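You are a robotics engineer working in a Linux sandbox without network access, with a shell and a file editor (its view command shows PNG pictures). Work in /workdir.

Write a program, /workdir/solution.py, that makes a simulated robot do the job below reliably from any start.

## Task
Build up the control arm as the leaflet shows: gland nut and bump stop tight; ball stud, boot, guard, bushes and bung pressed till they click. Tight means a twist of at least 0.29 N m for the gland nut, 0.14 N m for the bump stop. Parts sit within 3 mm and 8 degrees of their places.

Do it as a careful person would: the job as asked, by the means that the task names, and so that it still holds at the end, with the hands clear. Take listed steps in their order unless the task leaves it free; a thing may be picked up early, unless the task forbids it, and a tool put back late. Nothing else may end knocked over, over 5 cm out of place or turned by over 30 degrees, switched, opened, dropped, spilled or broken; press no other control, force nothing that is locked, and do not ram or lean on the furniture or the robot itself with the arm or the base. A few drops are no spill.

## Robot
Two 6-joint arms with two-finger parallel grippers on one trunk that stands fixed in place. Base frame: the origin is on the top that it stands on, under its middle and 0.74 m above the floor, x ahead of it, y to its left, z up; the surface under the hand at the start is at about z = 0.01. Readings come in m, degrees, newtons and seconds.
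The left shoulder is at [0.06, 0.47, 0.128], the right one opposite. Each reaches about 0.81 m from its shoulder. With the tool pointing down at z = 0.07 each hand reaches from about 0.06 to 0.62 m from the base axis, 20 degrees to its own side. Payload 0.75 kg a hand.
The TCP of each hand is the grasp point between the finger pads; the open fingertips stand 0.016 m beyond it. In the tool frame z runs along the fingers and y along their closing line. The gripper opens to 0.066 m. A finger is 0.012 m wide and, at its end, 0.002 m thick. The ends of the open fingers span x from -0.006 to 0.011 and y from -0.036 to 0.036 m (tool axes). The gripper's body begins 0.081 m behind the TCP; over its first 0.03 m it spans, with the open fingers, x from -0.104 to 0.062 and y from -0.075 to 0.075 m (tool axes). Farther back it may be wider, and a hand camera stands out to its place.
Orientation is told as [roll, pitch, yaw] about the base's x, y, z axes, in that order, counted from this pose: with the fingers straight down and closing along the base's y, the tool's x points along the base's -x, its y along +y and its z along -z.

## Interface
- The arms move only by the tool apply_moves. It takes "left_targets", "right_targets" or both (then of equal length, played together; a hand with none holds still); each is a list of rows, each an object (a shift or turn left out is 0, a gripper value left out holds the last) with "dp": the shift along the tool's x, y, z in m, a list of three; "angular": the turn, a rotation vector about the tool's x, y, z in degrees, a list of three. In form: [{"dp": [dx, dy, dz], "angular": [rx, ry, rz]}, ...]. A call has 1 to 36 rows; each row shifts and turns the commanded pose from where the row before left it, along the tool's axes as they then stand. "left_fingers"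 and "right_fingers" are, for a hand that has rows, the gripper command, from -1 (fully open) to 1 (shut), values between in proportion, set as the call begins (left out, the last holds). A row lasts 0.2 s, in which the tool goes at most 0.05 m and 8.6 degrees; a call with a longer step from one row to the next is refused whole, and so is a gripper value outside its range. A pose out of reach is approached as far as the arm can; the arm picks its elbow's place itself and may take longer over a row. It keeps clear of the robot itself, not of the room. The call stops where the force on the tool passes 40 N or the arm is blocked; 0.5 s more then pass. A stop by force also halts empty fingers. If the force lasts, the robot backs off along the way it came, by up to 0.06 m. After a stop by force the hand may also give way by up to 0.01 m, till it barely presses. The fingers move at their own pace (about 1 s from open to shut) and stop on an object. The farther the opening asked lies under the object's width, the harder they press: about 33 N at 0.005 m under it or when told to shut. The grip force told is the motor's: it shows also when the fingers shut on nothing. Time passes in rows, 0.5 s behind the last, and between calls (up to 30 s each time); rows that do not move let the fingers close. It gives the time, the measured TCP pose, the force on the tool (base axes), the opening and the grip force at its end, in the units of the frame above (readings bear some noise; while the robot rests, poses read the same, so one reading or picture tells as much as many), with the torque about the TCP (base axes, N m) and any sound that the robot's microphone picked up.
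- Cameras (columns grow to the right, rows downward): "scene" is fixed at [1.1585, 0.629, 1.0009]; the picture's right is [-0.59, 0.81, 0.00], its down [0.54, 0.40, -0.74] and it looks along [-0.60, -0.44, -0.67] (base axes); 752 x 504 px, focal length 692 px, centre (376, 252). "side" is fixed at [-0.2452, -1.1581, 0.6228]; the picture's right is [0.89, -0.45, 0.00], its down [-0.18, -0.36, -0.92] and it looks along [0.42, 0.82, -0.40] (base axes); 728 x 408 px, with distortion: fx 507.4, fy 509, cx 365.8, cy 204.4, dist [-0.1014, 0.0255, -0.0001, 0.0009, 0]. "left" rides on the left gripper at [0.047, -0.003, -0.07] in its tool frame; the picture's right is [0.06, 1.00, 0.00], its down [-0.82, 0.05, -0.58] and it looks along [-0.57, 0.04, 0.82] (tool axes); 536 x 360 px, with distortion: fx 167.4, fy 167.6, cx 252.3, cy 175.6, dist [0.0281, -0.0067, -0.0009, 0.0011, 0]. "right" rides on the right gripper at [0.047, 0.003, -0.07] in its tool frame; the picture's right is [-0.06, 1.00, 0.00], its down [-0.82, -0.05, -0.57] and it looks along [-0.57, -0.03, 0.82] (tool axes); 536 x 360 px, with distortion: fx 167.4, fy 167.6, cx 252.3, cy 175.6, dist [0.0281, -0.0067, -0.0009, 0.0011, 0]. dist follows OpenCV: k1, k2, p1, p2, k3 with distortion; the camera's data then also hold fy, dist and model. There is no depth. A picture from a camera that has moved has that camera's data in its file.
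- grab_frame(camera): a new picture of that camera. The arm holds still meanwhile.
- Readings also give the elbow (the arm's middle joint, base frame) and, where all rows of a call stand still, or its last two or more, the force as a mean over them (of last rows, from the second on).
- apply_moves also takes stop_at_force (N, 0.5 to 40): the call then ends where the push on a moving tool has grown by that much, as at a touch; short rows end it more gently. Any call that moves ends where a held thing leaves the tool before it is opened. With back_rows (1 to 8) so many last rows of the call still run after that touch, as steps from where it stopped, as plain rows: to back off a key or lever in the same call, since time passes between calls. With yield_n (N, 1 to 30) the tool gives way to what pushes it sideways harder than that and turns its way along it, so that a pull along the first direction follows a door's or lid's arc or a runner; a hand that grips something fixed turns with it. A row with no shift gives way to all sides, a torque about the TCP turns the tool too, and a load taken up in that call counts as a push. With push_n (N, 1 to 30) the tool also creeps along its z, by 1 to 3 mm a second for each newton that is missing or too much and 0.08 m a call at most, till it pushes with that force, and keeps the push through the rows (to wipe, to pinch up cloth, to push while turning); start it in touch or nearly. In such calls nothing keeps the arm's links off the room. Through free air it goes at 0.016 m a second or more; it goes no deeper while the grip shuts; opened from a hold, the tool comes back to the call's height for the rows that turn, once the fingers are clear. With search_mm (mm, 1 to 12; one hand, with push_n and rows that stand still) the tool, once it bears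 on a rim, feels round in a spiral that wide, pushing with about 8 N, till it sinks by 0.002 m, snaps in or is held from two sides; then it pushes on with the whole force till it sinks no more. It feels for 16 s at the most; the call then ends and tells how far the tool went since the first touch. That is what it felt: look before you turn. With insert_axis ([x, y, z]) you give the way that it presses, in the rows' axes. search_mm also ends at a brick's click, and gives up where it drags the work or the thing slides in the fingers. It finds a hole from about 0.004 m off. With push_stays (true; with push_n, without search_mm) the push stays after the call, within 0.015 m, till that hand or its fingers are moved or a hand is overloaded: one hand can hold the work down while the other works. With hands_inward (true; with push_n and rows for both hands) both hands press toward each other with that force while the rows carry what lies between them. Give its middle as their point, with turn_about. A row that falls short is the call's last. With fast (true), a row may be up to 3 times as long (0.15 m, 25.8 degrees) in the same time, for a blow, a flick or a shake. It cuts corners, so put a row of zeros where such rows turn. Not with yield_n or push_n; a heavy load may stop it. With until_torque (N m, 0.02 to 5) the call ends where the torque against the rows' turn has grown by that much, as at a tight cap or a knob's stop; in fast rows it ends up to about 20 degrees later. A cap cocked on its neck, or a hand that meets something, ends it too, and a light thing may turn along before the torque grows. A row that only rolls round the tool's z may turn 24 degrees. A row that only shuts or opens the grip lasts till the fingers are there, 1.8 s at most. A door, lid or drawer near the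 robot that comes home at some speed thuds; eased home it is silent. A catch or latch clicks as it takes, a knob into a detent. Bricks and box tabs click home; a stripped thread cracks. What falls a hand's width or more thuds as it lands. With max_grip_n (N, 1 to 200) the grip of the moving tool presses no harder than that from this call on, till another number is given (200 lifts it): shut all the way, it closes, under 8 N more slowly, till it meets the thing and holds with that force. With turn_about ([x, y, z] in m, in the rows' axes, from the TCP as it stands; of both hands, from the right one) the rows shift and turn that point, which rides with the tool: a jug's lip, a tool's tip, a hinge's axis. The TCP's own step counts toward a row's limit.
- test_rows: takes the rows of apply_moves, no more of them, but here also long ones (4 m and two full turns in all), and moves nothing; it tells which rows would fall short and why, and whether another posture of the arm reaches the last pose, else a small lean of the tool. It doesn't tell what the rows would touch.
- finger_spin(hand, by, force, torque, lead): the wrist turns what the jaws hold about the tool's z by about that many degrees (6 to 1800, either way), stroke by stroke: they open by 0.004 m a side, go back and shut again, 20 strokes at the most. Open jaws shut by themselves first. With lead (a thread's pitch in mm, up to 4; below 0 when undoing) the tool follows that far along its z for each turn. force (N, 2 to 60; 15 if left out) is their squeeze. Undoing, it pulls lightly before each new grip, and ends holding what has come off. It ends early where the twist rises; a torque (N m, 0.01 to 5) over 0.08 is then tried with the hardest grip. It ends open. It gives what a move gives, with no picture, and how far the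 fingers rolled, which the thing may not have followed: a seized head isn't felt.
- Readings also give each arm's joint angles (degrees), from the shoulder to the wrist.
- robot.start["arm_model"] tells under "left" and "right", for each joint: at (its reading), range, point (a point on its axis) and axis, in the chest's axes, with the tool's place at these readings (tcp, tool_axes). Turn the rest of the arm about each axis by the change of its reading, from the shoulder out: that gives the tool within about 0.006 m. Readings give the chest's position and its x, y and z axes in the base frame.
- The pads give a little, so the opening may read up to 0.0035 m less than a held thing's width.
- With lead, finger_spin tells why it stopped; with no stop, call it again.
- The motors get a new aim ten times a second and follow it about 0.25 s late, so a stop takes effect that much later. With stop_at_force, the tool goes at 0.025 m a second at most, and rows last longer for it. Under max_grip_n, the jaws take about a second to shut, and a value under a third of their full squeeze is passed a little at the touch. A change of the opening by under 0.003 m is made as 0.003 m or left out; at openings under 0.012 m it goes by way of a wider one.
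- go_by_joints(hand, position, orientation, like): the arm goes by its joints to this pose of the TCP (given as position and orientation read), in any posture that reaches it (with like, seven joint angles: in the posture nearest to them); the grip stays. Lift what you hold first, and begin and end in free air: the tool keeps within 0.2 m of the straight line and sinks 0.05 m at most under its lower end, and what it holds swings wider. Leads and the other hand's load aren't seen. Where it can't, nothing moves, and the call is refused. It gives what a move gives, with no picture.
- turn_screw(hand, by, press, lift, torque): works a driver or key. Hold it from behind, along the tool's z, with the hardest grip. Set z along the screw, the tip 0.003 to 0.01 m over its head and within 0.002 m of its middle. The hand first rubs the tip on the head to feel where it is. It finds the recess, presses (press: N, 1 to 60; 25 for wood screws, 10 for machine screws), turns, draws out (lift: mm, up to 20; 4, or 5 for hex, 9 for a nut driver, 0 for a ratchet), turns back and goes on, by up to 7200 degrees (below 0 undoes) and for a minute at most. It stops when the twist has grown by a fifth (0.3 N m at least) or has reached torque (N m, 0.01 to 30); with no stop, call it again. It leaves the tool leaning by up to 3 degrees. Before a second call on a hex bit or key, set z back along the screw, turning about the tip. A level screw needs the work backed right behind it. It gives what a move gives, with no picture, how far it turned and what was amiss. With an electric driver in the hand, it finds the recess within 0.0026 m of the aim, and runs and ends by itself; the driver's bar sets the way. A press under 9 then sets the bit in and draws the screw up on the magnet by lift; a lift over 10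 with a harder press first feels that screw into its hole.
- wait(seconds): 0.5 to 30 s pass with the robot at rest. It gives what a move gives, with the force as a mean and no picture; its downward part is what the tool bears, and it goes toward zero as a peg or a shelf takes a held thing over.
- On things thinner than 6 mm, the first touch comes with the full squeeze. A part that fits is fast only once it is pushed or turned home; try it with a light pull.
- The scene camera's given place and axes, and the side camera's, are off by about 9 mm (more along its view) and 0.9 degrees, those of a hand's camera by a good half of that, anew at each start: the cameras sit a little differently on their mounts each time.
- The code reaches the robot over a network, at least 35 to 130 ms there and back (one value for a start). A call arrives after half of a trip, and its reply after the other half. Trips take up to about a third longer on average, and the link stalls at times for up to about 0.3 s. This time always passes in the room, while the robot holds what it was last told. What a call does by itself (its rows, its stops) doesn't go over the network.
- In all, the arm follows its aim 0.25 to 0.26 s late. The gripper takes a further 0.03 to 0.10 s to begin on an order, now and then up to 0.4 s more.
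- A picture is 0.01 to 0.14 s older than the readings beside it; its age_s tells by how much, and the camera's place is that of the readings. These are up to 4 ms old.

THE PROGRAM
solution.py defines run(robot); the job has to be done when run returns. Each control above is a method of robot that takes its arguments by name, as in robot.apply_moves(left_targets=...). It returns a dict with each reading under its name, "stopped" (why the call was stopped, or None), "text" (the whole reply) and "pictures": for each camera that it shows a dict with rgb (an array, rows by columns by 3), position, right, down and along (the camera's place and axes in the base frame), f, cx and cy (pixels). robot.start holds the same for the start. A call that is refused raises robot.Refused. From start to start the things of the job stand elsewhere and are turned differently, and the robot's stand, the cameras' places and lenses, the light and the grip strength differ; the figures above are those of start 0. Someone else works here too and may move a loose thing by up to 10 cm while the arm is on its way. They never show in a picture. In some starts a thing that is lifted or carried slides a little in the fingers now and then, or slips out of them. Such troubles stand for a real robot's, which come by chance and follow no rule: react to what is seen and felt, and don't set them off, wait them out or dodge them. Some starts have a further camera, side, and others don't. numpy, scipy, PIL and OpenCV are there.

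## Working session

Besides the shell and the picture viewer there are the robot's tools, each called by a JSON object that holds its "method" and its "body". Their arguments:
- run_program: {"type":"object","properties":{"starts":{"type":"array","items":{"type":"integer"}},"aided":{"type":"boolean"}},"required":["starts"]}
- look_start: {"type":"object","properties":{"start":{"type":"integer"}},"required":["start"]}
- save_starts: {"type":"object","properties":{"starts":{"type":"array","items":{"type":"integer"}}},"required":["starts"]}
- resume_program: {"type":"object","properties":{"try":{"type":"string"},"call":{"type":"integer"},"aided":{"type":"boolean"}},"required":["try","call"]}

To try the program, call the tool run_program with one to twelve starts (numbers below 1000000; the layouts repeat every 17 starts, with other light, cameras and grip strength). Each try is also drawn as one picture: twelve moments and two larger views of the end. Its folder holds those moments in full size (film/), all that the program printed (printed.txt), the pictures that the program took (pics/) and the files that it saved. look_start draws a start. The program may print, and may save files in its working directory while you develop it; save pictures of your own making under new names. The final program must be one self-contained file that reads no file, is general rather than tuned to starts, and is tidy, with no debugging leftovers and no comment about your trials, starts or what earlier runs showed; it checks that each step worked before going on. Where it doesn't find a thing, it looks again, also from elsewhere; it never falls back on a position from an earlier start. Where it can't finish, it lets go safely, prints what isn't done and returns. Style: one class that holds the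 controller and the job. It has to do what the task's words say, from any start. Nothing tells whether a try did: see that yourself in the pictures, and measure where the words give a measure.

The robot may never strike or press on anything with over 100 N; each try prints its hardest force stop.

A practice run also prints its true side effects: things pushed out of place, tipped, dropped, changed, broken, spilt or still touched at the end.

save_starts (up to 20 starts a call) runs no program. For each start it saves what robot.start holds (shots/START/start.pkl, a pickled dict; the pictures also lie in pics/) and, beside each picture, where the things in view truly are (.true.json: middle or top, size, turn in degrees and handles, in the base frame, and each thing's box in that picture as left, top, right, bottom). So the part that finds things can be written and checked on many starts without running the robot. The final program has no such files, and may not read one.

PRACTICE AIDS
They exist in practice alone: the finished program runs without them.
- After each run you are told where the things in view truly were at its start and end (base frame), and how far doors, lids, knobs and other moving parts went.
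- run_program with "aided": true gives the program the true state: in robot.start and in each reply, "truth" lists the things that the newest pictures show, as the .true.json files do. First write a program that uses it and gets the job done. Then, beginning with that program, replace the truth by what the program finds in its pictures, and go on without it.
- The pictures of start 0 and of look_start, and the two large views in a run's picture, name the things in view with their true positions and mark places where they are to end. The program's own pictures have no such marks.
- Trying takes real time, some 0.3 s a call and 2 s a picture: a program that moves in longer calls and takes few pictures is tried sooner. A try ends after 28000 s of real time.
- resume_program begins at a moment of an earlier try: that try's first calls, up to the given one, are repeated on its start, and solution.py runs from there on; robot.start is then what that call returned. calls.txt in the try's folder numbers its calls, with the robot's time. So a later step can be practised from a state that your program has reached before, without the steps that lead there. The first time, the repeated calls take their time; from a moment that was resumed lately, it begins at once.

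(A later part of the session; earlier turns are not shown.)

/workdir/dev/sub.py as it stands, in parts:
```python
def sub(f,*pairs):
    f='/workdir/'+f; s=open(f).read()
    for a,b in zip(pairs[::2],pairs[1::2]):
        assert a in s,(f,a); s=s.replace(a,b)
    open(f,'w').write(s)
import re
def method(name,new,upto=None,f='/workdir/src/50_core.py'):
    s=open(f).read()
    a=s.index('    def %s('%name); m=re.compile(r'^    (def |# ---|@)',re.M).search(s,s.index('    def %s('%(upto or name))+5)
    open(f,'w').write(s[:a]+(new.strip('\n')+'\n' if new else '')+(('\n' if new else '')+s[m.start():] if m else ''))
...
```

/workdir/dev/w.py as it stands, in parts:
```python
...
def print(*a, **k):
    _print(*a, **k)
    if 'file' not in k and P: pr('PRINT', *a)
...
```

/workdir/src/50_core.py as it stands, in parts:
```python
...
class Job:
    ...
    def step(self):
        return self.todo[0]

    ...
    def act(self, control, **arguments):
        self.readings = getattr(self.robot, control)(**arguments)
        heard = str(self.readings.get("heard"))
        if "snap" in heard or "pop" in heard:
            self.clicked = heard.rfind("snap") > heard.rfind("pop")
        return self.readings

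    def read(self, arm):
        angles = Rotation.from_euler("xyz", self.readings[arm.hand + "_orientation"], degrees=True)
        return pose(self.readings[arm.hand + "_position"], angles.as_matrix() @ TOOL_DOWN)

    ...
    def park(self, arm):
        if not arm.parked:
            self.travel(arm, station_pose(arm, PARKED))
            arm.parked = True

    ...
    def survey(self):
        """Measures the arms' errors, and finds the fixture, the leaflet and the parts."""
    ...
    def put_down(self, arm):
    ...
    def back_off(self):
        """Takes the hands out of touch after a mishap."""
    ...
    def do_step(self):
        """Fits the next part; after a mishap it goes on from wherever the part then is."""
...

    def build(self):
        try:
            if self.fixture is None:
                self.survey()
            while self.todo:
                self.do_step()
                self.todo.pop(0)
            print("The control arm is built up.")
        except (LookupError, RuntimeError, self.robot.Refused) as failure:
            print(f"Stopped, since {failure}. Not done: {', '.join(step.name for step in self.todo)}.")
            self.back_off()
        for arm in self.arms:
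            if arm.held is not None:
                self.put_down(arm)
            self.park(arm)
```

```bash
cd /workdir; cat src/40_finding.py src/45_planning.py; cat dev/w.py dev/x8.py dev/build.py dev/harness.py
```

```text
# ---------------------------------------------------------------- finding

TINTS = np.array([[1 / 3, 1 / 3, 1 / 3], [1, -1, 0], [0, -1, 1]], np.float32)


def tints(view, colours):
    """Brightness, redness and blueness, as log ratios to the table's colour."""
    table = np.median(view.rgb[::5, ::5][~view.masked[::5, ::5] & (view.relief[::5, ::5] == 0)], 0)
    return np.log((colours + np.float32(12)) / np.float32(table + 12)) @ TINTS.T


def shows(view, points):
    """Where points of the room show in a view."""
    return pixels(view, carry(inverse(view.camera), points))


def covered(view, points):
    spots = pixel_index(view, shows(view, points))
    return (~view.masked[spots] & (view.relief[spots] < points[..., 2] + MM)
            & (np.linalg.norm(points - view.camera[:3, 3], axis=-1) < FARTHEST))


def bare(view, points):
    """Which points a view shows with nothing but plain table round them."""
    busy = (slope_maps(view, 2).max(0) > 100) | (np.abs(tints(view, view.rgb)) > (0.45, 0.12, 0.2)).any(2) | view.masked
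    room = cv2.distanceTransform(np.uint8(~busy), cv2.DIST_L2, 3)[pixel_index(view, shows(view, points))]
    return covered(view, points) & (room * carry(inverse(view.camera), points)[:, 2] > 0.016 * view.focal[0])


def tint_match(view, kind, place):
    """How well the colour at a place suits a kind, from 0 to 1."""
    spots = shows(view, carry(place, kind.paint))
    spots = spots[in_sight(view, spots)]
    if len(spots) < 3:
        return 0.5
    tint = np.median(tints(view, sample(view.rgb, spots[None])[0]), 0)
    excess = (tint - np.clip(tint, *kind.tint)) / (0.3, 0.1, 0.2)
    return 1 / (1 + excess @ excess)


def thing_at(name, place, score, lift=0.0):
    """A thing and the post that it takes up; lift is how much higher it looked."""
    kind = KINDS[name]
    middle, points = carry(place, Z_AXIS * kind.height / 2), carry(place, circles(kind.profile))
    radius = np.linalg.norm((points - middle)[:, :2], axis=1).max()
    return SimpleNamespace(name=name, kind=kind, pose=place, score=score, lift=lift, middle=middle,
                           post=post(*middle[:2] / MM, radius / MM, 0, points[:, 2].max() / MM))


def attitudes(kind, tilt, stride):
    """A thing's poses as it rests at the origin with this tilt, turned every way."""
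    if tilt == 0:
        return [np.eye(4)]
    frame = pose(rotation=turn(Y_AXIS * tilt * DEG)) @ pose(-Z_AXIS * kind.height / 2)
    frame = raised(frame, -carry(frame, circles(kind.profile))[:, 2].min())
    return [on_table(0, 0, yaw * DEG) @ frame for yaw in range(0, 360, 360 if tilt == 180 else stride)]


def apart(one, other):
    return np.linalg.norm((one - other)[..., :2], axis=-1)


def likeliest(things, names):
    """The best things that don't overlap, as many of each as there are names."""
    kept, names = [], list(names)
    for thing in sorted(things, key=lambda thing: -thing.score):
        if not any(apart(thing.middle, other.middle) < 0.8 * (thing.kind.radius + other.kind.radius) for other in kept):
            kept.append(thing)
    return [thing for k, thing in enumerate(kept)
            if sum(other.name == thing.name for other in kept[:k]) < names.count(thing.name)]


def level(place, like):
    """A fitted place, set back to the height and the tilt of another."""
    swing = turn_vector(place[:3, :3] @ like[:3, :3].T)[2]
    return pose((*place[:2, 3], like[2, 3]), turn(Z_AXIS * swing) @ like[:3, :3])


def examine(views, name, place, shift=3):
    """Fits a kind within some mm of a place in each view, and scores how well it is borne out."""
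    kind, places, weights, scores = KINDS[name], [place], [1e-9], [0.0]
    middle = carry(place, Z_AXIS * kind.height / 2)
    swing = 0.01 if abs(place[2, 2]) > 0.99 else 8
    doubt = spread([shift, shift, 0.7], [0.2, 0.2, swing], inverse(place) @ pose(middle))
    for view in views:
        distance = np.linalg.norm(view.camera[:3, 3] - middle)
        if covered(view, place[:3, 3]):
            fit = fit_outline(view, inverse(view.camera) @ place, partial(turned_outline, kind), doubt,
                              2 + shift * MM * view.focal[0] / distance)
            places.append(view.camera @ fit.pose)
            weights.append((fit.seen / distance) ** 2)
            scores.append(fit.support * tint_match(view, kind, places[-1]) * min(0.4 + fit.seen, 1))
    seen = places[np.argmax(np.multiply(weights, scores))]
    return thing_at(name, level(seen, place), np.average(scores, weights=weights), seen[2, 3] - place[2, 3])


def find_things(views, points, wanted):
    """The likeliest places, among points, of things given by name and attitude."""
    middles = points + 6 * MM * Z_AXIS
    points = points[np.any([covered(view, middles) for view in views], 0)
                    & ~np.any([bare(view, middles) for view in views], 0)]
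    if not len(points):
        return []
    numbers = np.unique(np.floor(points / 0.06), axis=0, return_inverse=True)[1].ravel()
    tiles = [numbers == number for number in np.unique(numbers)]
    merits = np.array([[covered(view, points[tile]).mean() / np.linalg.norm(view.camera[:3, 3] - points[tile].mean(0))
                        for tile in tiles] for view in views])
    sums = np.zeros((len(wanted), 2, len(points)))
    for view, chosen in zip(views, (merits > 0) & (merits >= np.sort(merits, 0)[-4:][0])):
        maps = slope_maps(view, 2)
        for tile in compress(tiles, chosen):
            eye = view.camera[:3, 3] - points[tile].mean(0)
            for total, (name, attitude) in zip(sums, wanted):
                edges = turned_outline(KINDS[name], carry(inverse(attitude), eye))[::2]
                total[:, tile] += rate_places(view, maps, edges, shifted(attitude, points[tile]))
    ratings = sums[:, 0] / (sums[:, 1] + 0.3)
    found = []
    for name in dict(wanted):
        rows = np.flatnonzero([name == other for other, _ in wanted])
        for k in best_places(points, ratings[rows].max(0), 0.025, 8, 0.3):
            found.append(examine(views, name, pose(points[k]) @ wanted[rows[ratings[rows, k].argmax()]][1]))
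    return [thing for thing in found if thing.score > 0.45]


def find_leaflet(views):
    """The pose at which the leaflet's board lies best on the views' edges."""
    best = np.array([0.6, 0, 0])
    for counts, step, slack in (((16, 26, 6), 0.012, 4), ((5, 5, 4), 0.003, 2)):
        places = best + grid(*[np.arange(-n, n + 1) for n in counts]) * step * [1, 1, 4]
        matches, shares = sum(rate_places(view, slope_maps(view, slack), LEAFLET_EDGES, level_poses(places))
                              for view in views)
        scores = matches / (shares + 0.5)
        best = places[scores.argmax()]
    return on_table(*best)


# ---------------------------------------------------------------- planning

WIDEST = 0.066
REACH = 0.585
FINGERTIP = np.array([2, 0, 16]) * MM
LEANS = (0, -10, 10, -20, 20, -30, 30, -40)
YAWS = level_poses(grid([0], [0], np.arange(0, 360, 15) * DEG))
HAND_BODY = np.r_[grid(np.linspace(-104, 62, 10), np.linspace(-35, 35, 5), [-81]),
                  grid(np.linspace(-40, 40, 5), (-75, -55, 55, 75), [-81]),
                  grid((35, 52, 70), (-22, 0, 22), [-62]),
                  grid((-104, 75), (-35, 0, 35), (-110, -140)),
                  grid((-40, 0, 40), (-75, 75), (-110, -140)),
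                  grid((-30, 30), (-30, 30), (-190, -235))] * MM


def tool_pose(position, yaw=0.0, pitch=0.0):
    """A tool pose; with a pitch below 0 the fingers point ahead (degrees)."""
    return pose(position, turn(Z_AXIS * yaw * DEG) @ turn(Y_AXIS * pitch * DEG) @ TOOL_DOWN)


def grasp_of(height, lean):
    """The tool's pose in a part's axes, with the fingertips' leading corner at a height."""
    sine, cosine = np.abs([np.sin(lean * DEG), np.cos(lean * DEG)])
    behind = sine * (5 + 4 * cosine) * MM * (1 if abs(lean) < 115 else -1)
    return tool_pose(Z_AXIS * (height + behind), 0, lean) @ pose(4 * MM * sine * Z_AXIS - FINGERTIP)


def between(start, end, count):
    """The poses at even steps along a straight line, without its start."""
    swing = turn_vector(start[:3, :3].T @ end[:3, :3])
    return [pose(start[:3, 3] + share * (end - start)[:3, 3], start[:3, :3] @ turn(share * swing))
            for share in np.arange(1, count + 1) / count]


def swing_between(arm, start, end):
    """The poses on the way that turns each joint evenly."""
    joints = np.array([arm_joints(arm.shoulder, tool) for tool in (start, end)])
    count = 2 + int(max(np.linalg.norm((end - start)[:3, 3]) / 0.033, np.ptp(joints, axis=0).max() / (7 * DEG)))
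    return [arm_chain(arm.shoulder, angles)[0] for angles in np.linspace(*joints, count)[1:]]


def within(arm, tool, reach=REACH):
    """A tool pose, drawn towards the shoulder as far as the arm's reach asks."""
    wrist = wrist_offset(arm.shoulder + arm.errors[6:9], tool)
    share = np.sqrt(max(reach ** 2 - wrist[2] ** 2, 0.04)) / np.hypot(*wrist[:2])
    return pose(wrist * [1, 1, 0] * min(share - 1, 0)) @ tool


def strain(arm, tool):
    """How awkward a pose is for an arm; infinite beyond its joints' ranges."""
    shoulder = arm.shoulder + arm.errors[6:9]
    wrist, joints = wrist_offset(shoulder, tool), np.abs(arm_joints(shoulder, tool)) / DEG
    reach = np.linalg.norm(wrist)
    if reach > REACH or np.hypot(*wrist[:2]) < 0.12 or joints[4] < 18 or (joints > (150, 68, 170, 80, 122, 160)).any():
        return np.inf
    return (max(reach - 0.53, 0) / 0.035) ** 2 + (joints[3] / 25) ** 2 + (joints[5] / 90) ** 2


def hand_points(opening):
    """Points on the hand's surface, in the tool's axes."""
    finger = np.r_[np.linspace(FINGER[:4], FINGER[4:8], 6).reshape(-1, 3), FINGER[8:], KNUCKLE]
    return np.vstack(both_fingers(finger, opening) + [HAND_BODY])


def gap_to(solid, points):
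    """How far points lie outside a post or a slab, and all beneath it."""
    if hasattr(solid, "radius"):
        aside = apart(points, solid.centre) - solid.radius
    else:
        aside = (points @ solid.outward.T - (solid.corners * solid.outward).sum(1)).max(-1)
    return np.maximum(aside, points[..., 2] - solid.top)


def gap_to_leaflet(points):
    front = unit(np.cross(LEAFLET[1] - LEAFLET[0], LEAFLET[2] - LEAFLET[1]))
    return np.maximum((points - LEAFLET[0]) @ front, (np.abs(points) - LEAFLET.max(0)).max(-1))


def crowding(gaps):
    """The cost of coming this near to something."""
    return (np.maximum(0.025 - gaps, 0) / 0.012) ** 2 + 30 * np.maximum(4 - gaps / MM, 0)


def grazing(tools):
    """The cost of having the hand's body so near the table, and its fingers so uneven."""
    return crowding((tools[:, 2, :3] @ HAND_BODY.T).min(1) + tools[:, 2, 3] - 2 * MM) + (tools[:, 2, 1] / 0.08) ** 2


def landing(kind, grasp):
    """The cost of the most upright tilt at which a part can be put down in a grasp, and that tilt."""
    return min((20 + tilt / 3 + grazing(attitudes(kind, tilt, 360)[0] @ YAWS @ grasp).min(), tilt)
               for tilt in (0, *kind.tilts))


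# logging wrappers round the job's methods
import sys as _sys
def callers():
    f = _sys._getframe(); names = []
    while f:
        if 'self' in f.f_locals and isinstance(f.f_locals['self'], Job): names.append(f.f_code.co_name)
        f = f.f_back
    return '/'.join(n for n in names[::-1] if n not in ('build', 'do_step', 'play', 'move', 'act', 'fetch'))
def wrap(name, after=None, before=None):
    old = getattr(Job, name)
    def new(j, *a, **k):
        if before: before(j, *a, **k)
        r = old(j, *a, **k)
        if after: after(j, r, *a, **k)
        return r
    setattr(Job, name, new)
SEAT = [None]; LIMIT = 1500
def log_act(j, r, control, **k):
    if r['clock'] > LIMIT: raise SystemError('time cap')
    arm = j.arms[0] if 'left_targets' in k or k.get('hand') == 'left' else j.arms[1]
    c = callers(); T = j.tool(arm) @ (arm.held if arm.held is not None else pose(FINGERTIP))
    if ('install' in c or 'finish' in c) and SEAT[0] is not None and 'hover' not in c: T = inverse(SEAT[0]) @ T
    pr('  .', arm.hand[0], c, 'part' if arm.held is not None else 'tip', lean(T), 'w%.1f' % (j.opening(arm) * 1e3), 'F', r[arm.hand + '_ft_force'], *(['Tz', j.load(arm)[5], 'q6', round(j.wrist(arm), 1)] if 'screw' in c else []), {a: b for a, b in k.items() if a in ('push_n', 'search_mm')} or '', str(extra(r) or '').replace('stopped in ', '')[:90])
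wrap('act', log_act)
def tru(name):
    return [(t['centre'], t['tilt']) for t in P.truth or [] if t['name'] == name]
def desc(t): return f"{t.name.split()[0][0]}{t.name.split()[-1]}({t.middle[0]:.3f},{t.middle[1]:.3f}{'' if t.pose[2, 2] > .99 else ',tilt%.0f' % (np.arccos(np.clip(t.pose[2, 2], -1, 1)) / DEG)}{'' if t.pose[2, 3] < .001 else ',z%.0f' % (t.pose[2, 3] * 1e3)}){t.score:.2f}"
OLD = []
def b_scan(j, *a, **k): OLD[:] = j.things
wrap('scan', lambda j, r, *a, **k: pr('scan +', *[desc(t) for t in j.things if not any(t is o for o in OLD)], '-', *[desc(t) for t in OLD if not any(t.name == o.name and apart(t.middle, o.middle) < .01 for o in j.things)]), b_scan)
wrap('survey', lambda j, r: pr('survey', tw(j.fixture), 'leaflet', tw(j.leaflet), *[(len(a.sightings), (a.errors[:6] / DEG).round(1)) for a in j.arms]))
wrap('plan', lambda j, r, t: 'free_place' in callers() or pr('plan', desc(t), r.arm.hand, 'fit' if r.fitting else 'move', 'cost %.1f' % r.cost, 'lean %.0f' % (np.arccos(min(1, -r.grasp[2, 2])) / DEG), 'q', (arm_joints(r.arm.shoulder, t.pose @ r.grasp) / DEG).round()))
def a_hover(j, r, arm): SEAT[0] = r.copy(); pr('local', lean(inverse(raised(j.fixture @ pose(j.step.seat), .06)) @ r @ pose((0, 0, .06))), FITS[-1])
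wrap('hover', a_hover)
FITS = []; POSES = []
_fo = fit_outline
def fit_outline(*a):
    r = _fo(*a); FITS.append('%.2f/%.0f' % (r.support, r.count)); POSES.append(r.pose); del FITS[:-9], POSES[:-9]; return r
HELD = [None]
def b_past(j, arm, *a): HELD[0] = arm.held; del FITS[:], POSES[:]
def a_past(j, r, arm, *a):
    g = inverse(HELD[0]) @ pose(FINGERTIP)
    pr('inhand', *FITS, tw(pose(-FINGERTIP) @ arm.held @ g).tolist(), 'grip', (carry(inverse(arm.held), FINGERTIP)[2] * 1e3).round(1),
       'at', carry(j.tool(arm) @ arm.held, Z_AXIS * j.step.kind.height / 2).round(3).tolist(), tru(j.step.name))
wrap('look_past', a_past, b_past)
def a_look(j, v, arm): P.log[-1].update(camera=v.camera, mount=arm.mount, held=arm.held, opening=v.opening, tag=callers(), step=len(STEPS) - len(j.todo), fixture=j.fixture, leaflet=j.leaflet)
wrap('look', a_look)
_ex = examine
def examine(*a, **k):
    r = _ex(*a, **k)
    if _sys._getframe(1).f_code.co_name == 'pick': pr('close', desc(r), 'lift %.1f' % (r.lift * 1e3), tru(r.name))
    return r
def b_step(j): SEAT[0] = None; checkpoint(j, 'STEP ' + j.step.name)
wrap('do_step', None, b_step)
_print = print
def print(*a, **k):
    _print(*a, **k)
    if 'file' not in k and P: pr('PRINT', *a)
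def exp(j): j.build()
def exp(j):
    for _ in range(4): j.do_step(); j.todo.pop(0)
import sys,glob,base64
src=''.join(open(f).read() for f in sorted(glob.glob('/workdir/src/[1-8]*.py')))
if len(sys.argv)==1: src+=open('/workdir/src/90_run.py').read()
else:
    src+=open('/workdir/dev/harness.py').read()+''.join(open('/workdir/dev/'+f).read() for f in sys.argv[1].split('+'))
    if len(sys.argv)>2: src+='\nBASE = '+sys.argv[3]+'\nSTATE = %r\n'%base64.b64encode(open(glob.glob(f'/workdir/runs/{sys.argv[2]}*/state_{sys.argv[3]}.pkl')[0],'rb').read())
compile(src,'solution.py','exec'); open('/workdir/solution.py','w').write(src)


# ================================================================ dev harness
import pickle, time, base64, traceback
np.set_printoptions(precision=2, suppress=True, linewidth=200)
class Proxy:
    def __init__(s, robot):
        s._r = robot; s.start = robot.start; s.Refused = robot.Refused; s.log = []; s.last = robot.start
        s.truth = robot.start.get('truth'); s.out = open('out.txt', 'w'); s.n = BASE
    def __getattr__(s, name):
        def call(**k):
            r = getattr(s._r, name)(**k); s.n += 1
            if r.get('truth'): s.truth = r['truth']
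            if name == 'grab_frame':
                s.log.append(dict(name='pic', n=s.n, cam=k['camera'], tag='', pic=r['pictures'][k['camera']], truth=r.get('truth'),
                                  state={a: b for a, b in s.last.items() if a not in ('pictures', 'text', 'truth')}))
            else:
                if 'clock' in r: s.last = r
                s.log.append(dict(name=name, n=s.n, args=k, reply={a: b for a, b in r.items() if a != 'pictures'}))
            return r
        return call
P = None
def pr(*a):
    if P is None: print(*a)
    else: print(f'[{P.n} {P.last["clock"]:.0f}s]', *a, file=P.out, flush=True)
USUAL = ('clock', 'left_', 'right_', 'chest', 'left joints', 'right joints', 'text', 'pictures', 'truth', 'stopped')
def extra(r): return {k: v for k, v in r.items() if not k.startswith(USUAL) or (k == 'stopped' and v)}
def tw(T): return np.r_[T[:3, 3] * 1e3, turn_vector(T[:3, :3]) / DEG].round(1)
def lean(T): return np.r_[T[:3, 3] * 1e3, T[:2, 2] / DEG].round(1)
def truth(name): return [(np.array(t['centre']) * 1e3, t['tilt']) for t in P.truth or [] if t['name'] == name]
def state_of(job): return {k: v for k, v in vars(job).items() if k not in ('robot', 'readings')}
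def checkpoint(job, tag):
    pickle.dump(state_of(job), open(f'state_{P.n}.pkl', 'wb')); pr('CHECKPOINT', P.n, tag)
STATE, BASE = None, 0
def run(robot):
    global P
    P = Proxy(robot)
    if STATE:
        job = Job.__new__(Job); vars(job).update(pickle.loads(base64.b64decode(STATE))); job.robot, job.readings = P, robot.start; [vars(job).setdefault(*kv) for kv in (('lost', None), ('balked', []), ('dropped', False))]
        job.todo = STEPS[len(STEPS) - len(job.todo):]
        for t in job.things + job.fitted: t.kind = KINDS[t.name]
    else:
        job = Job(P)
    t = time.process_time()
    try: exp(job)
    except Exception: pr(traceback.format_exc()); print('EXCEPTION')
    finally:
        import resource; pr('cpu', round(time.process_time() - t), 'MB', resource.getrusage(0).ru_maxrss >> 10); pickle.dump(P.log, open('log.pkl', 'wb'))
```

```bash
cd /workdir; cat src/20_vision.py
```

```text
# ---------------------------------------------------------------- pictures

OPPONENT = np.array([[0.33, 0.34, 0.33], [0.9, -0.9, 0], [-0.6, -0.6, 1.2]], np.float32)
DIRECTIONS = 16
NEAREST, FARTHEST = 0.005, 0.42


def make_view(picture):
    """A picture with its lens and its read pose, as brightness and two hues."""
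    u, _, v = np.linalg.svd(np.c_[picture["right"], picture["down"], picture["along"]])
    rgb = np.asarray(picture["rgb"], np.uint8)
    return SimpleNamespace(
        rgb=rgb, image=rgb @ OPPONENT.T, read=pose(picture["position"], u @ v),
        focal=np.array([picture["f"], picture.get("fy", picture["f"])]),
        centre=np.array([picture["cx"], picture["cy"]]) - 0.5,
        lens=np.array(picture.get("dist", np.zeros(5))),
        masked=np.zeros(rgb.shape[:2], bool), relief=np.zeros(rgb.shape[:2], np.float16))


def pixels(view, points):
    """Where points, given in the camera's axes, show in the picture."""
    depth = np.maximum(points[..., 2], 1e-3)
    x, y = points[..., 0] / depth, points[..., 1] / depth
    k1, k2, p1, p2, k3 = view.lens
    r2 = np.minimum(x * x + y * y, 4.5)
    gain = 1 + r2 * (k1 + r2 * (k2 + r2 * k3)) + np.clip(2 * (p1 * y + p2 * x), -0.1, 0.1)
    return np.stack([x * gain + p2 * r2, y * gain + p1 * r2], -1) * view.focal + view.centre


def pixel_index(view, spots):
    """Rows and columns; spots outside fall on the picture's masked border."""
    rows, columns = view.masked.shape
    return (np.clip(spots[..., 1] + 0.5, 0, rows - 1).astype(int),
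            np.clip(spots[..., 0] + 0.5, 0, columns - 1).astype(int))


def in_sight(view, spots):
    return ~view.masked[pixel_index(view, spots)]


def sample(image, spots):
    spots = spots.astype(np.float32)
    return cv2.remap(image, spots[..., 0], spots[..., 1], cv2.INTER_LINEAR,
                     borderMode=cv2.BORDER_REPLICATE)


def cover(view, bodies, margin):
    """The pixels that convex bodies (corners in the camera's axes) take up."""
    area = np.zeros(view.masked.shape, np.uint8)
    for corners in bodies:
        ahead, behind = corners[corners[:, 2] > NEAREST], corners[corners[:, 2] <= NEAREST, None]
        if len(ahead):
            cuts = ahead + (behind - ahead) * (ahead[:, 2:] - NEAREST) / (ahead - behind)[..., 2:]
            spots = pixels(view, np.r_[ahead, cuts.reshape(-1, 3)])
            cv2.fillConvexPoly(area, cv2.convexHull(np.round(spots).astype(np.int32)), 1)
    return cv2.dilate(area, cv2.getStructuringElement(cv2.MORPH_ELLIPSE, (2 * margin + 1,) * 2)) > 0


def project_edges(view, points, tangents):
    """Edge points in the picture, and their outward normals there."""
    spots = pixels(view, points)
    along = unit(pixels(view, points + 1e-4 * tangents) - spots)
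    return spots, np.stack([-along[..., 1], along[..., 0]], -1)


def find_edges(view, spots, normals, polarity, reach):
    """For each spot: how far along its normal the picture's edge lies, how clear
    it is, and whether it gets brighter there (polarity tells what is expected)."""
    steps = np.arange(-reach - 1, reach + 1.01, 0.5)
    lines = spots[:, None] + steps[:, None] * normals[:, None]
    sideways = (normals[:, ::-1] * [1, -1])[:, None]
    profile = sum(sample(view.image, lines + k * sideways) for k in (-1, 0, 1)) / 3
    change, places = profile[:, 3:] - profile[:, :-3], (steps[3:] + steps[:-3]) / 2
    slope = np.linalg.norm(change, axis=2)
    peaks = np.zeros_like(slope)
    peaks[:, 1:-1] = (slope[:, 1:-1] >= slope[:, :-2]) & (slope[:, 1:-1] > slope[:, 2:])
    peaks *= np.where(polarity[:, None] * change[..., 0] < -0.3 * slope, 0.1, 1)
    contrast = slope / (30 + (profile[:, 3:, 0] + profile[:, :-3, 0]) / 2)
    merit = peaks * contrast / (contrast + 0.25) * np.exp(-0.8 * (places / reach) ** 2)
    rows, best = np.arange(len(spots)), np.clip(merit.argmax(1), 1, len(places) - 2)
    before, top, after = (slope[rows, best + k] for k in (-1, 0, 1))
    fine = np.clip(0.25 * (before - after) / np.minimum(before - 2 * top + after, -1e-6), -0.25, 0.25)
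    strength = contrast[rows, best] ** 2
    return (places[best] + fine, peaks[rows, best] * strength / (strength + 0.08 ** 2),
            change[rows, best, 0] / (top + 1e-6))


def fit_outline(view, guess, outline, doubt, reach):
    """Moves a thing's pose in the camera's axes till its outline lies on edges.

    outline(eye) gives the edges seen from a point, doubt is the covariance of the
    guess in the thing's axes, reach the first search range in pixels. The result's
    support is the share of the outline in sight that lies on an edge.
    """
    prior = np.zeros((7, 7))
    prior[:6, :6], prior[6, 6] = np.linalg.inv(doubt), 1 / 0.12 ** 2
    found = SimpleNamespace(pose=guess, support=0.0, seen=0.0, count=0.0, knowledge=np.zeros((6, 6)))
    rounds = 4 + int(4 * np.log(reach / 2))
    for width in np.r_[np.geomspace(reach, 2, rounds), 2]:
        edges = outline(inverse(found.pose)[:3, 3])
        spots, normals = project_edges(view, carry(found.pose, edges[:, :3]),
                                       edges[:, 3:6] @ found.pose[:3, :3].T)
        seen = in_sight(view, spots)
        if seen.sum() < 8:
            found.support = found.seen = found.count = 0.0
            break
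        found.seen = edges[seen, 6].sum() / edges[:, 6].sum()
        edges, spots, normals = edges[seen], spots[seen], normals[seen]
        offsets, clarity, rising = find_edges(view, spots, normals, edges[:, 7], width)
        by_shift = np.stack([((pixels(view, carry(found.pose, edges[:, :3] + 1e-5 * axis)) - spots)
                              * normals).sum(1) / 1e-5 for axis in np.eye(3)], 1)
        slopes = np.c_[by_shift, np.cross(edges[:, :3], by_shift), rising]
        pull = prior @ np.r_[twist_of(inverse(guess) @ found.pose), 0]
        step = np.zeros(7)
        for scale in (1.0, 0.5, 0.25, 0.25):
            weights = clarity * edges[:, 6] / (1 + ((offsets - slopes @ step) / (scale * width)) ** 2)
            knowledge = (slopes.T * weights) @ slopes * (2 / width) ** 2
            step = np.linalg.solve(knowledge + prior, slopes.T @ (weights * offsets) * (2 / width) ** 2 - pull)
        on_edge = (np.abs(offsets - slopes @ step) < np.clip(0.7 * MM * np.linalg.norm(by_shift, axis=1), 0.9, 1.5)) * np.minimum(2 * clarity, 1)
        found.pose, found.knowledge = found.pose @ nudge(step), knowledge[:6, :6]
        found.count = on_edge @ edges[:, 6]
        found.support = found.count / edges[:, 6].sum()
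    return found


def slope_maps(view, slack):
    """For each direction: how clearly an edge runs within slack pixels, across which
    the picture gets brighter that way; then the same for edges of either kind."""
    smooth = cv2.GaussianBlur(view.image, (0, 0), 0.9)
    across, down = cv2.Sobel(smooth, -1, 1, 0) / 8, cv2.Sobel(smooth, -1, 0, 1) / 8
    aa, ad, dd = (np.einsum("ijk,ijk->ij", *pair) for pair in ((across, across), (across, down), (down, down)))
    disc = cv2.getStructuringElement(cv2.MORPH_ELLIPSE, (2 * slack + 1,) * 2)
    maps = np.zeros((DIRECTIONS,) + view.masked.shape, np.uint8)
    for k, (cos, sin, _) in enumerate(np.float32(spokes(DIRECTIONS)[0][:DIRECTIONS // 2])):
        square = aa * cos ** 2 + ad * (2 * cos * sin) + dd * sin ** 2
        slope = np.sqrt(np.abs(square))
        clear = np.maximum(slope - 1.5 * np.sqrt(np.abs(aa + dd - square)), 0)
        clear *= ~view.masked / (clear + 0.02 * (30 + smooth[..., 0]))
        rising = across[..., 0] * cos + down[..., 0] * sin
        for index, sign in ((k, 1), (k + DIRECTIONS // 2, -1)):
            fitting = clear * (sign * rising > -0.3 * slope)
            maps[index] = 255 * cv2.GaussianBlur(cv2.dilate(fitting, disc), (0, 0), 0.6 * slack)
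    return np.r_[maps, np.maximum(maps, np.roll(maps, DIRECTIONS // 2, 0))]


def rate_places(view, maps, edges, places):
    """How well an outline matches at each of many poses: the summed edge clarity and
    the share of the outline that is in sight."""
    weights, results = edges[:, 6] / edges[:, 6].sum(), []
    for batch in np.array_split(inverse(view.camera) @ places, 1 + len(places) * len(edges) // 50000):
        turns = batch[:, :3, :3].transpose(0, 2, 1)
        spots, normals = project_edges(view, edges[:, :3] @ turns + batch[:, None, :3, 3], edges[:, 3:6] @ turns)
        angle = np.arctan2(normals[..., 1], normals[..., 0]) + np.pi * (edges[:, 7] < 0)
        layer = np.round(angle * DIRECTIONS / (2 * np.pi)).astype(int) % DIRECTIONS
        rows, columns = pixel_index(view, spots)
        seen = ~view.masked[rows, columns]
        clarity = maps[layer + DIRECTIONS * (edges[:, 7] == 0), rows, columns] / 255
        results.append([(clarity * seen) @ weights, seen @ weights])
    return np.hstack(results)


def grid(*ranges):
    return np.stack(np.meshgrid(*ranges, indexing="ij"), -1).reshape(-1, len(ranges))


def best_places(places, scores, apart, count, least=0.0):
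    """The indices of the best places that differ by more than apart in some coordinate."""
    chosen, scores = [], scores.copy()
    while len(chosen) < count and len(scores) and scores.max() > least:
        chosen.append(scores.argmax())
        scores[(np.abs(places - places[chosen[-1]]) < apart).all(1)] = 0
    return chosen


# ---------------------------------------------------------------- outlines
# An outline is an array of edge points. Its columns are the position, the tangent
# (anticlockwise round the thing as seen), a weight, and the polarity: 1 where the
# picture should be brighter outside, -1 where darker, 0 where either may be.

def edge_rows(points, tangents, weight, polarity):
    rows = np.empty((len(points), 8))
    rows[:, :3], rows[:, 3:6], rows[:, 6], rows[:, 7] = points, tangents, weight, polarity
    return rows[rows[:, 6] > 0]


def line_edges(start, end, count, polarity, weight=1.0):
    start, end = np.asarray(start, float), np.asarray(end, float)
    return edge_rows(start + np.outer((np.arange(count) + 0.5) / count, end - start),
                     unit(end - start), weight, polarity)


def spokes(count):
    """Level unit vectors all round, and the tangents that go with them."""
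    angles = np.arange(count) * 2 * np.pi / count
    outward = np.c_[np.cos(angles), np.sin(angles), np.zeros(count)]
    return outward, outward[:, [1, 0, 2]] * [-1, 1, 1]


def rounded(points, outward, upward, eye, radius):
    """Where the silhouette of a level edge runs if the edge is rounded off."""
    sight = unit(np.c_[((eye - points) * outward).sum(1), eye[2] - points[:, 2]])
    return points + radius * ((np.abs(sight[:, 1:]) - 1) * outward
                              + (np.abs(sight[:, :1]) - 1) * upward * Z_AXIS)


def post_edges(post, eye):
    """The edges of an upright cylinder, which may be bored."""
    outward, tangents = spokes(int(np.clip(post.radius / 0.6 / MM, 8, 40)))
    rim = post.centre + post.radius * outward
    near = ((eye - rim) * outward).sum(1) > 0
    edges = [edge_rows(rounded(rim + post.top * Z_AXIS, outward, 1, eye, post.rounding), tangents,
                       np.where(near, post.near_weight, 1), np.where(near, -1, post.polarity)),
             edge_rows(rounded(rim + post.foot * Z_AXIS, outward, -1, eye, post.rounding), tangents,
                       near * post.foot_weight, post.polarity),
             edge_rows(post.centre + post.bore * outward + post.top * Z_AXIS, tangents,
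                       0.5 * (post.bore > 0), 1)]
    away = (eye - post.centre) * [1, 1, 0]
    if np.linalg.norm(away) > 1.25 * post.radius and post.top - post.foot > 6 * MM:
        for side in (-1, 1):
            angle = side * np.arccos(post.radius / np.linalg.norm(away))
            flank = post.centre + post.radius * turn(Z_AXIS * angle) @ unit(away)
            ends = (flank + post.foot * Z_AXIS, flank + post.top * Z_AXIS)[::side]
            edges.append(line_edges(*ends, int((post.top - post.foot) / 0.005) + 1, post.polarity))
    return np.vstack(edges) * [1, 1, 1, 1, 1, 1, post.weight, 1]


def slab_edges(slab, eye):
    """The silhouette of a level slab: the foot of its near sides, the top of the far."""
    edges = [np.empty((0, 8))]
    for start, end, outward, count in zip(slab.corners, np.roll(slab.corners, -1, 0),
                                          slab.outward, slab.counts):
        if count:
            near = (eye - start) @ outward > 0
            level = Z_AXIS * (slab.foot if near else slab.top)
            line = line_edges(start + level, end + level, count, 1 if near else slab.polarity)
            line[:, :3] = rounded(line[:, :3], outward, -1 if near else 1, eye, slab.rounding)
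            edges.append(line)
    return np.vstack(edges)


def hides(solid, points, eye, margin=MM):
    """Which points a post or slab hides from the eye."""
    rays = eye - points
    levels = (np.array([[solid.foot + 0.5 * MM], [solid.top - 0.8 * MM]]) - points[:, 2]) / rays[:, 2]
    enter, leave = np.maximum(levels.min(0), 0), np.minimum(levels.max(0), 1)
    if hasattr(solid, "radius"):
        offset, run = (points - solid.centre)[:, :2], rays[:, :2]
        a, b = (run * run).sum(1) + 1e-12, (offset * run).sum(1)
        root = np.sqrt(np.maximum(b * b - a * ((offset * offset).sum(1) - (solid.radius + margin) ** 2), 0))
        return np.minimum(leave, (root - b) / a) > np.maximum(enter, -(root + b) / a)
    speed = rays @ solid.outward.T + 1e-12
    crossing = ((solid.corners * solid.outward).sum(1) + margin - points @ solid.outward.T) / speed
    return (np.minimum(leave, np.where(speed > 0, crossing, 1).min(1))
            > np.maximum(enter, np.where(speed < 0, crossing, 0).max(1)))


def solids_outline(solids, eye):
    """The edges of posts and slabs that none of the others hides."""
    each = [(post_edges if hasattr(solid, "radius") else slab_edges)(solid, eye) for solid in solids]
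    edges, owner = np.vstack(each), np.repeat(np.arange(len(each)), [len(e) for e in each])
    hidden = np.any([hides(solid, edges[:, :3], eye) & (owner != k) for k, solid in enumerate(solids)], 0)
    return edges[~hidden]


def turned_outline(kind, eye):
    """The silhouette and the visible rims of a turned part."""
    outward, tangents = spokes(48)
    radius, height = kind.profile.T
    run, rise = np.diff(kind.profile, axis=0).T
    # Each band's normal is (rise, -run); the foot and the top close the profile.
    normal = unit(np.r_[[[0, -1]], np.c_[rise, -run], [[0, 1]]])
    base = np.r_[kind.profile[:1], kind.profile]
    facing = normal[:, :1] * (outward @ eye - base[:, :1]) + normal[:, 1:] * (eye[2] - base[:, 1:]) > 0
    ring, spoke = np.nonzero(facing[:-1] != facing[1:])
    convex = normal[:-1, 0] * normal[1:, 1] - normal[:-1, 1] * normal[1:, 0] > 0
    points = [radius[ring, None] * outward[spoke] + height[ring, None] * Z_AXIS]
    sense = np.sign((eye[2] - height[ring]) * (normal[ring, 0] + normal[ring + 1, 0])
                    - (outward[spoke] @ eye - radius[ring]) * (normal[ring, 1] + normal[ring + 1, 1]))
    edges = [edge_rows(points[0], tangents[spoke] * sense[:, None],
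                       convex[ring] * radius[ring] / kind.radius, kind.polarity)]
    distance, bearing = np.hypot(*eye[:2]) + 1e-9, np.arctan2(eye[1], eye[0])
    for k in np.flatnonzero(rise > 0.9 * MM):
        cosine = (radius[k] + run[k] / rise[k] * (eye[2] - height[k])) / distance
        if abs(cosine) < 0.95:
            length = np.hypot(run[k], rise[k]) * np.sqrt(1 - cosine ** 2) * distance / np.linalg.norm(eye)
            share = length * 48 / (2 * np.pi * kind.radius)
            for side in (-1, 1):
                angle = bearing + side * np.arccos(cosine)
                ends = [(r * np.cos(angle), r * np.sin(angle), z) for r, z in kind.profile[k:k + 2]]
                edges.append(line_edges(*ends[::side], int(share) + 1, kind.polarity, share / (int(share) + 1)))
    for r, z, polarity, weight in kind.rims:
        # A rim of the profile counts here only where it is no silhouette.
        at = np.flatnonzero(np.hypot(radius - r, height - z) < 1e-6)
        shown = facing[at[0]] & facing[at[0] + 1] if len(at) else (eye[2] - z) * (z - kind.height / 2) > 0
        edges.append(edge_rows(r * outward + z * Z_AXIS, tangents * np.sign(eye[2] - z),
                               shown * weight * r / kind.radius, polarity))
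    edges = np.vstack(edges)
    if kind.mirror:
        edges[:, 6:] *= np.where(edges[:, 2:3] < kind.mirror, (0.5, 0), (2, 1))
    rays = eye - edges[:, :3]
    along = (kind.slices[:, 1] - edges[:, 2:3]) / (rays[:, 2:] + 1e-9)
    passing = np.hypot(edges[:, :1] + along * rays[:, :1], edges[:, 1:2] + along * rays[:, 1:2])
    return edges[~((along > 1e-3) & (passing < kind.slices[:, 0] - 0.1 * MM)).any(1)]


def squashed_outline(kind, direction, share, eye):
    """The outline of a turned part that is squeezed to a share of its width."""
    squash = np.eye(3) + (share - 1) * np.outer(direction, direction)
    edges = turned_outline(kind, np.linalg.solve(squash, eye))
    return np.c_[edges[:, :3] @ squash, edges[:, 3:6] @ squash, edges[:, 6:]]
```

```bash
cd /workdir/dev; cat sub.py; python3 - <<'E'
from sub import *
sub('src/50_core.py','''        self.readings = getattr(self.robot, control)(**arguments)
''','''        try:
            self.readings = getattr(self.robot, control)(**arguments)
        except self.robot.Refused as refusal:
            raise RuntimeError(f"the robot refused a move ({refusal})") from refusal
''')
s=open('/workdir/src/50_core.py').read()
i=s.index('    def build(self):')
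s=s[:i]+'''    def withdraw(self):
        """Puts down what a hand still holds, and takes both hands clear."""
        for _ in range(3):
            try:
                self.back_off()
                for arm in self.arms:
                    if arm.held is not None:
                        self.put_down(arm)
                    self.park(arm)
                return
            except (LookupError, RuntimeError) as mishap:
                print(f"The hands aren't clear yet, since {mishap}.")

    def build(self):
        try:
            if self.fixture is None:
                self.survey()
            while self.todo:
                self.do_step()
                self.todo.pop(0)
            print("The control arm is built up.")
        except (LookupError, RuntimeError) as failure:
            print(f"Stopped, since {failure}. Not done: {', '.join(step.name for step in self.todo)}.")
        self.withdraw()
'''
open('/workdir/src/50_core.py','w').write(s)
E
python3 build.py w.py 020_start22 224
```

```text
def sub(f,*pairs):
    f='/workdir/'+f; s=open(f).read()
    for a,b in zip(pairs[::2],pairs[1::2]):
        assert a in s,(f,a); s=s.replace(a,b)
    open(f,'w').write(s)
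import re
def method(name,new,upto=None,f='/workdir/src/50_core.py'):
    s=open(f).read()
    a=s.index('    def %s('%name); m=re.compile(r'^    (def |# ---|@)',re.M).search(s,s.index('    def %s('%(upto or name))+5)
    open(f,'w').write(s[:a]+(new.strip('\n')+'\n' if new else '')+(('\n' if new else '')+s[m.start():] if m else ''))
def func(f,name,new,upto=None):
    f='/workdir/src/'+f; s=open(f).read()
    a=s.index('\ndef %s('%name)+1; m=re.compile(r'^\S',re.M).search(s,s.index('\n',s.index('\ndef %s('%(upto or name))+1))
    open(f,'w').write(s[:a]+(new.strip('\n')+'\n\n\n' if new else '')+(s[m.start():] if m else ''))
```

{"method": "resume_program", "body": {"try": "020_start22", "call": 224, "aided": true}}

```text
start 22: the program ran to its end; ended at 523 s after 124 calls; force stops 0; side effects: ca bush1 is still touched; picture: runs/021_start22/film.png
truly, at the start (base frame, m): ball cup middle [0.094, 0.07, 0.009], turned 2.0 degrees; bearing ring middle [0.536, 0.432, 0.005], turned -60.0 degrees; bush sleeve middle [0.464, -0.189, 0.024], turned -145.0 degrees; bush sleeve middle [0.403, -0.332, 0.024], turned 101.0 degrees; ball stud middle [0.238, 0.317, 0.047], turned -36.0 degrees; gland nut middle [0.255, 0.395, 0.009], turned -20.0 degrees; joint boot middle [0.461, 0.349, 0.012], turned 39.0 degrees; stud guard middle [0.294, 0.602, 0.033], turned -129.0 degrees; small arm bush middle [0.16, -0.258, 0.022], turned -37.0 degrees; large arm bush middle [0.365, -0.224, 0.022], turned 125.0 degrees; bump stop middle [0.242, -0.365, 0.02], turned 66.0 degrees; drain bung middle [0.143, -0.134, 0.01], turned 149.0 degrees; leaflet middle [0.606, 0.04, 0.133], turned -88.0 degrees
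truly, at the end (base frame, m): ball cup middle [0.285, 0.2, 0.046], turned -44.0 degrees; bearing ring middle [0.285, 0.2, 0.059], turned -107.0 degrees; bush sleeve middle [0.464, -0.189, 0.024], turned -145.0 degrees; bush sleeve middle [0.403, -0.332, 0.024], turned 101.0 degrees; ball stud middle [0.285, 0.2, 0.089], turned -34.0 degrees; gland nut middle [0.285, 0.2, 0.065], turned -62.0 degrees; joint boot middle [0.285, 0.2, 0.081], turned 5.0 degrees; stud guard middle [0.285, 0.2, 0.104], turned 154.0 degrees; small arm bush middle [0.16, -0.258, 0.022], turned -37.0 degrees; large arm bush middle [0.403, -0.431, 0.159], turned -48.0 degrees; bump stop middle [0.242, -0.365, 0.02], turned 66.0 degrees; drain bung middle [0.143, -0.134, 0.01], turned 149.0 degrees; parts bin middle [0.665, -0.48, 0.063], turned -88.0 degrees
large arm bush: it slipped out of the fingers; trying again
large arm bush: the right arm stopped: out of reach; trying again
large arm bush: the right arm stopped: out of reach; trying again
large arm bush: the right arm stopped: out of reach; trying again
large arm bush: the right arm stopped: out of reach; trying again
large arm bush: the right arm stopped: out of reach; trying again
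large arm bush: the right arm stopped: out of reach; trying again
large arm bush: the right arm stopped: out of reach; trying again
large arm bush: the right arm stopped: out of reach; trying again
large arm bush: the right arm stopped: out of reach; trying again
large arm bush: the right arm stopped: out of reach; trying again
large arm bush: the right arm stopped: out of reach; trying again
Stopped, since the large arm bush couldn't be fitted. Not done: large arm bush, small arm bush, bush sleeve, bush sleeve, bump stop, drain bung.
The hands aren't clear yet, since the right arm stopped: out of reach.
The hands aren't clear yet, since the right arm stopped: out of reach.
The hands aren't clear yet, since the right arm stopped: out of reach.
```

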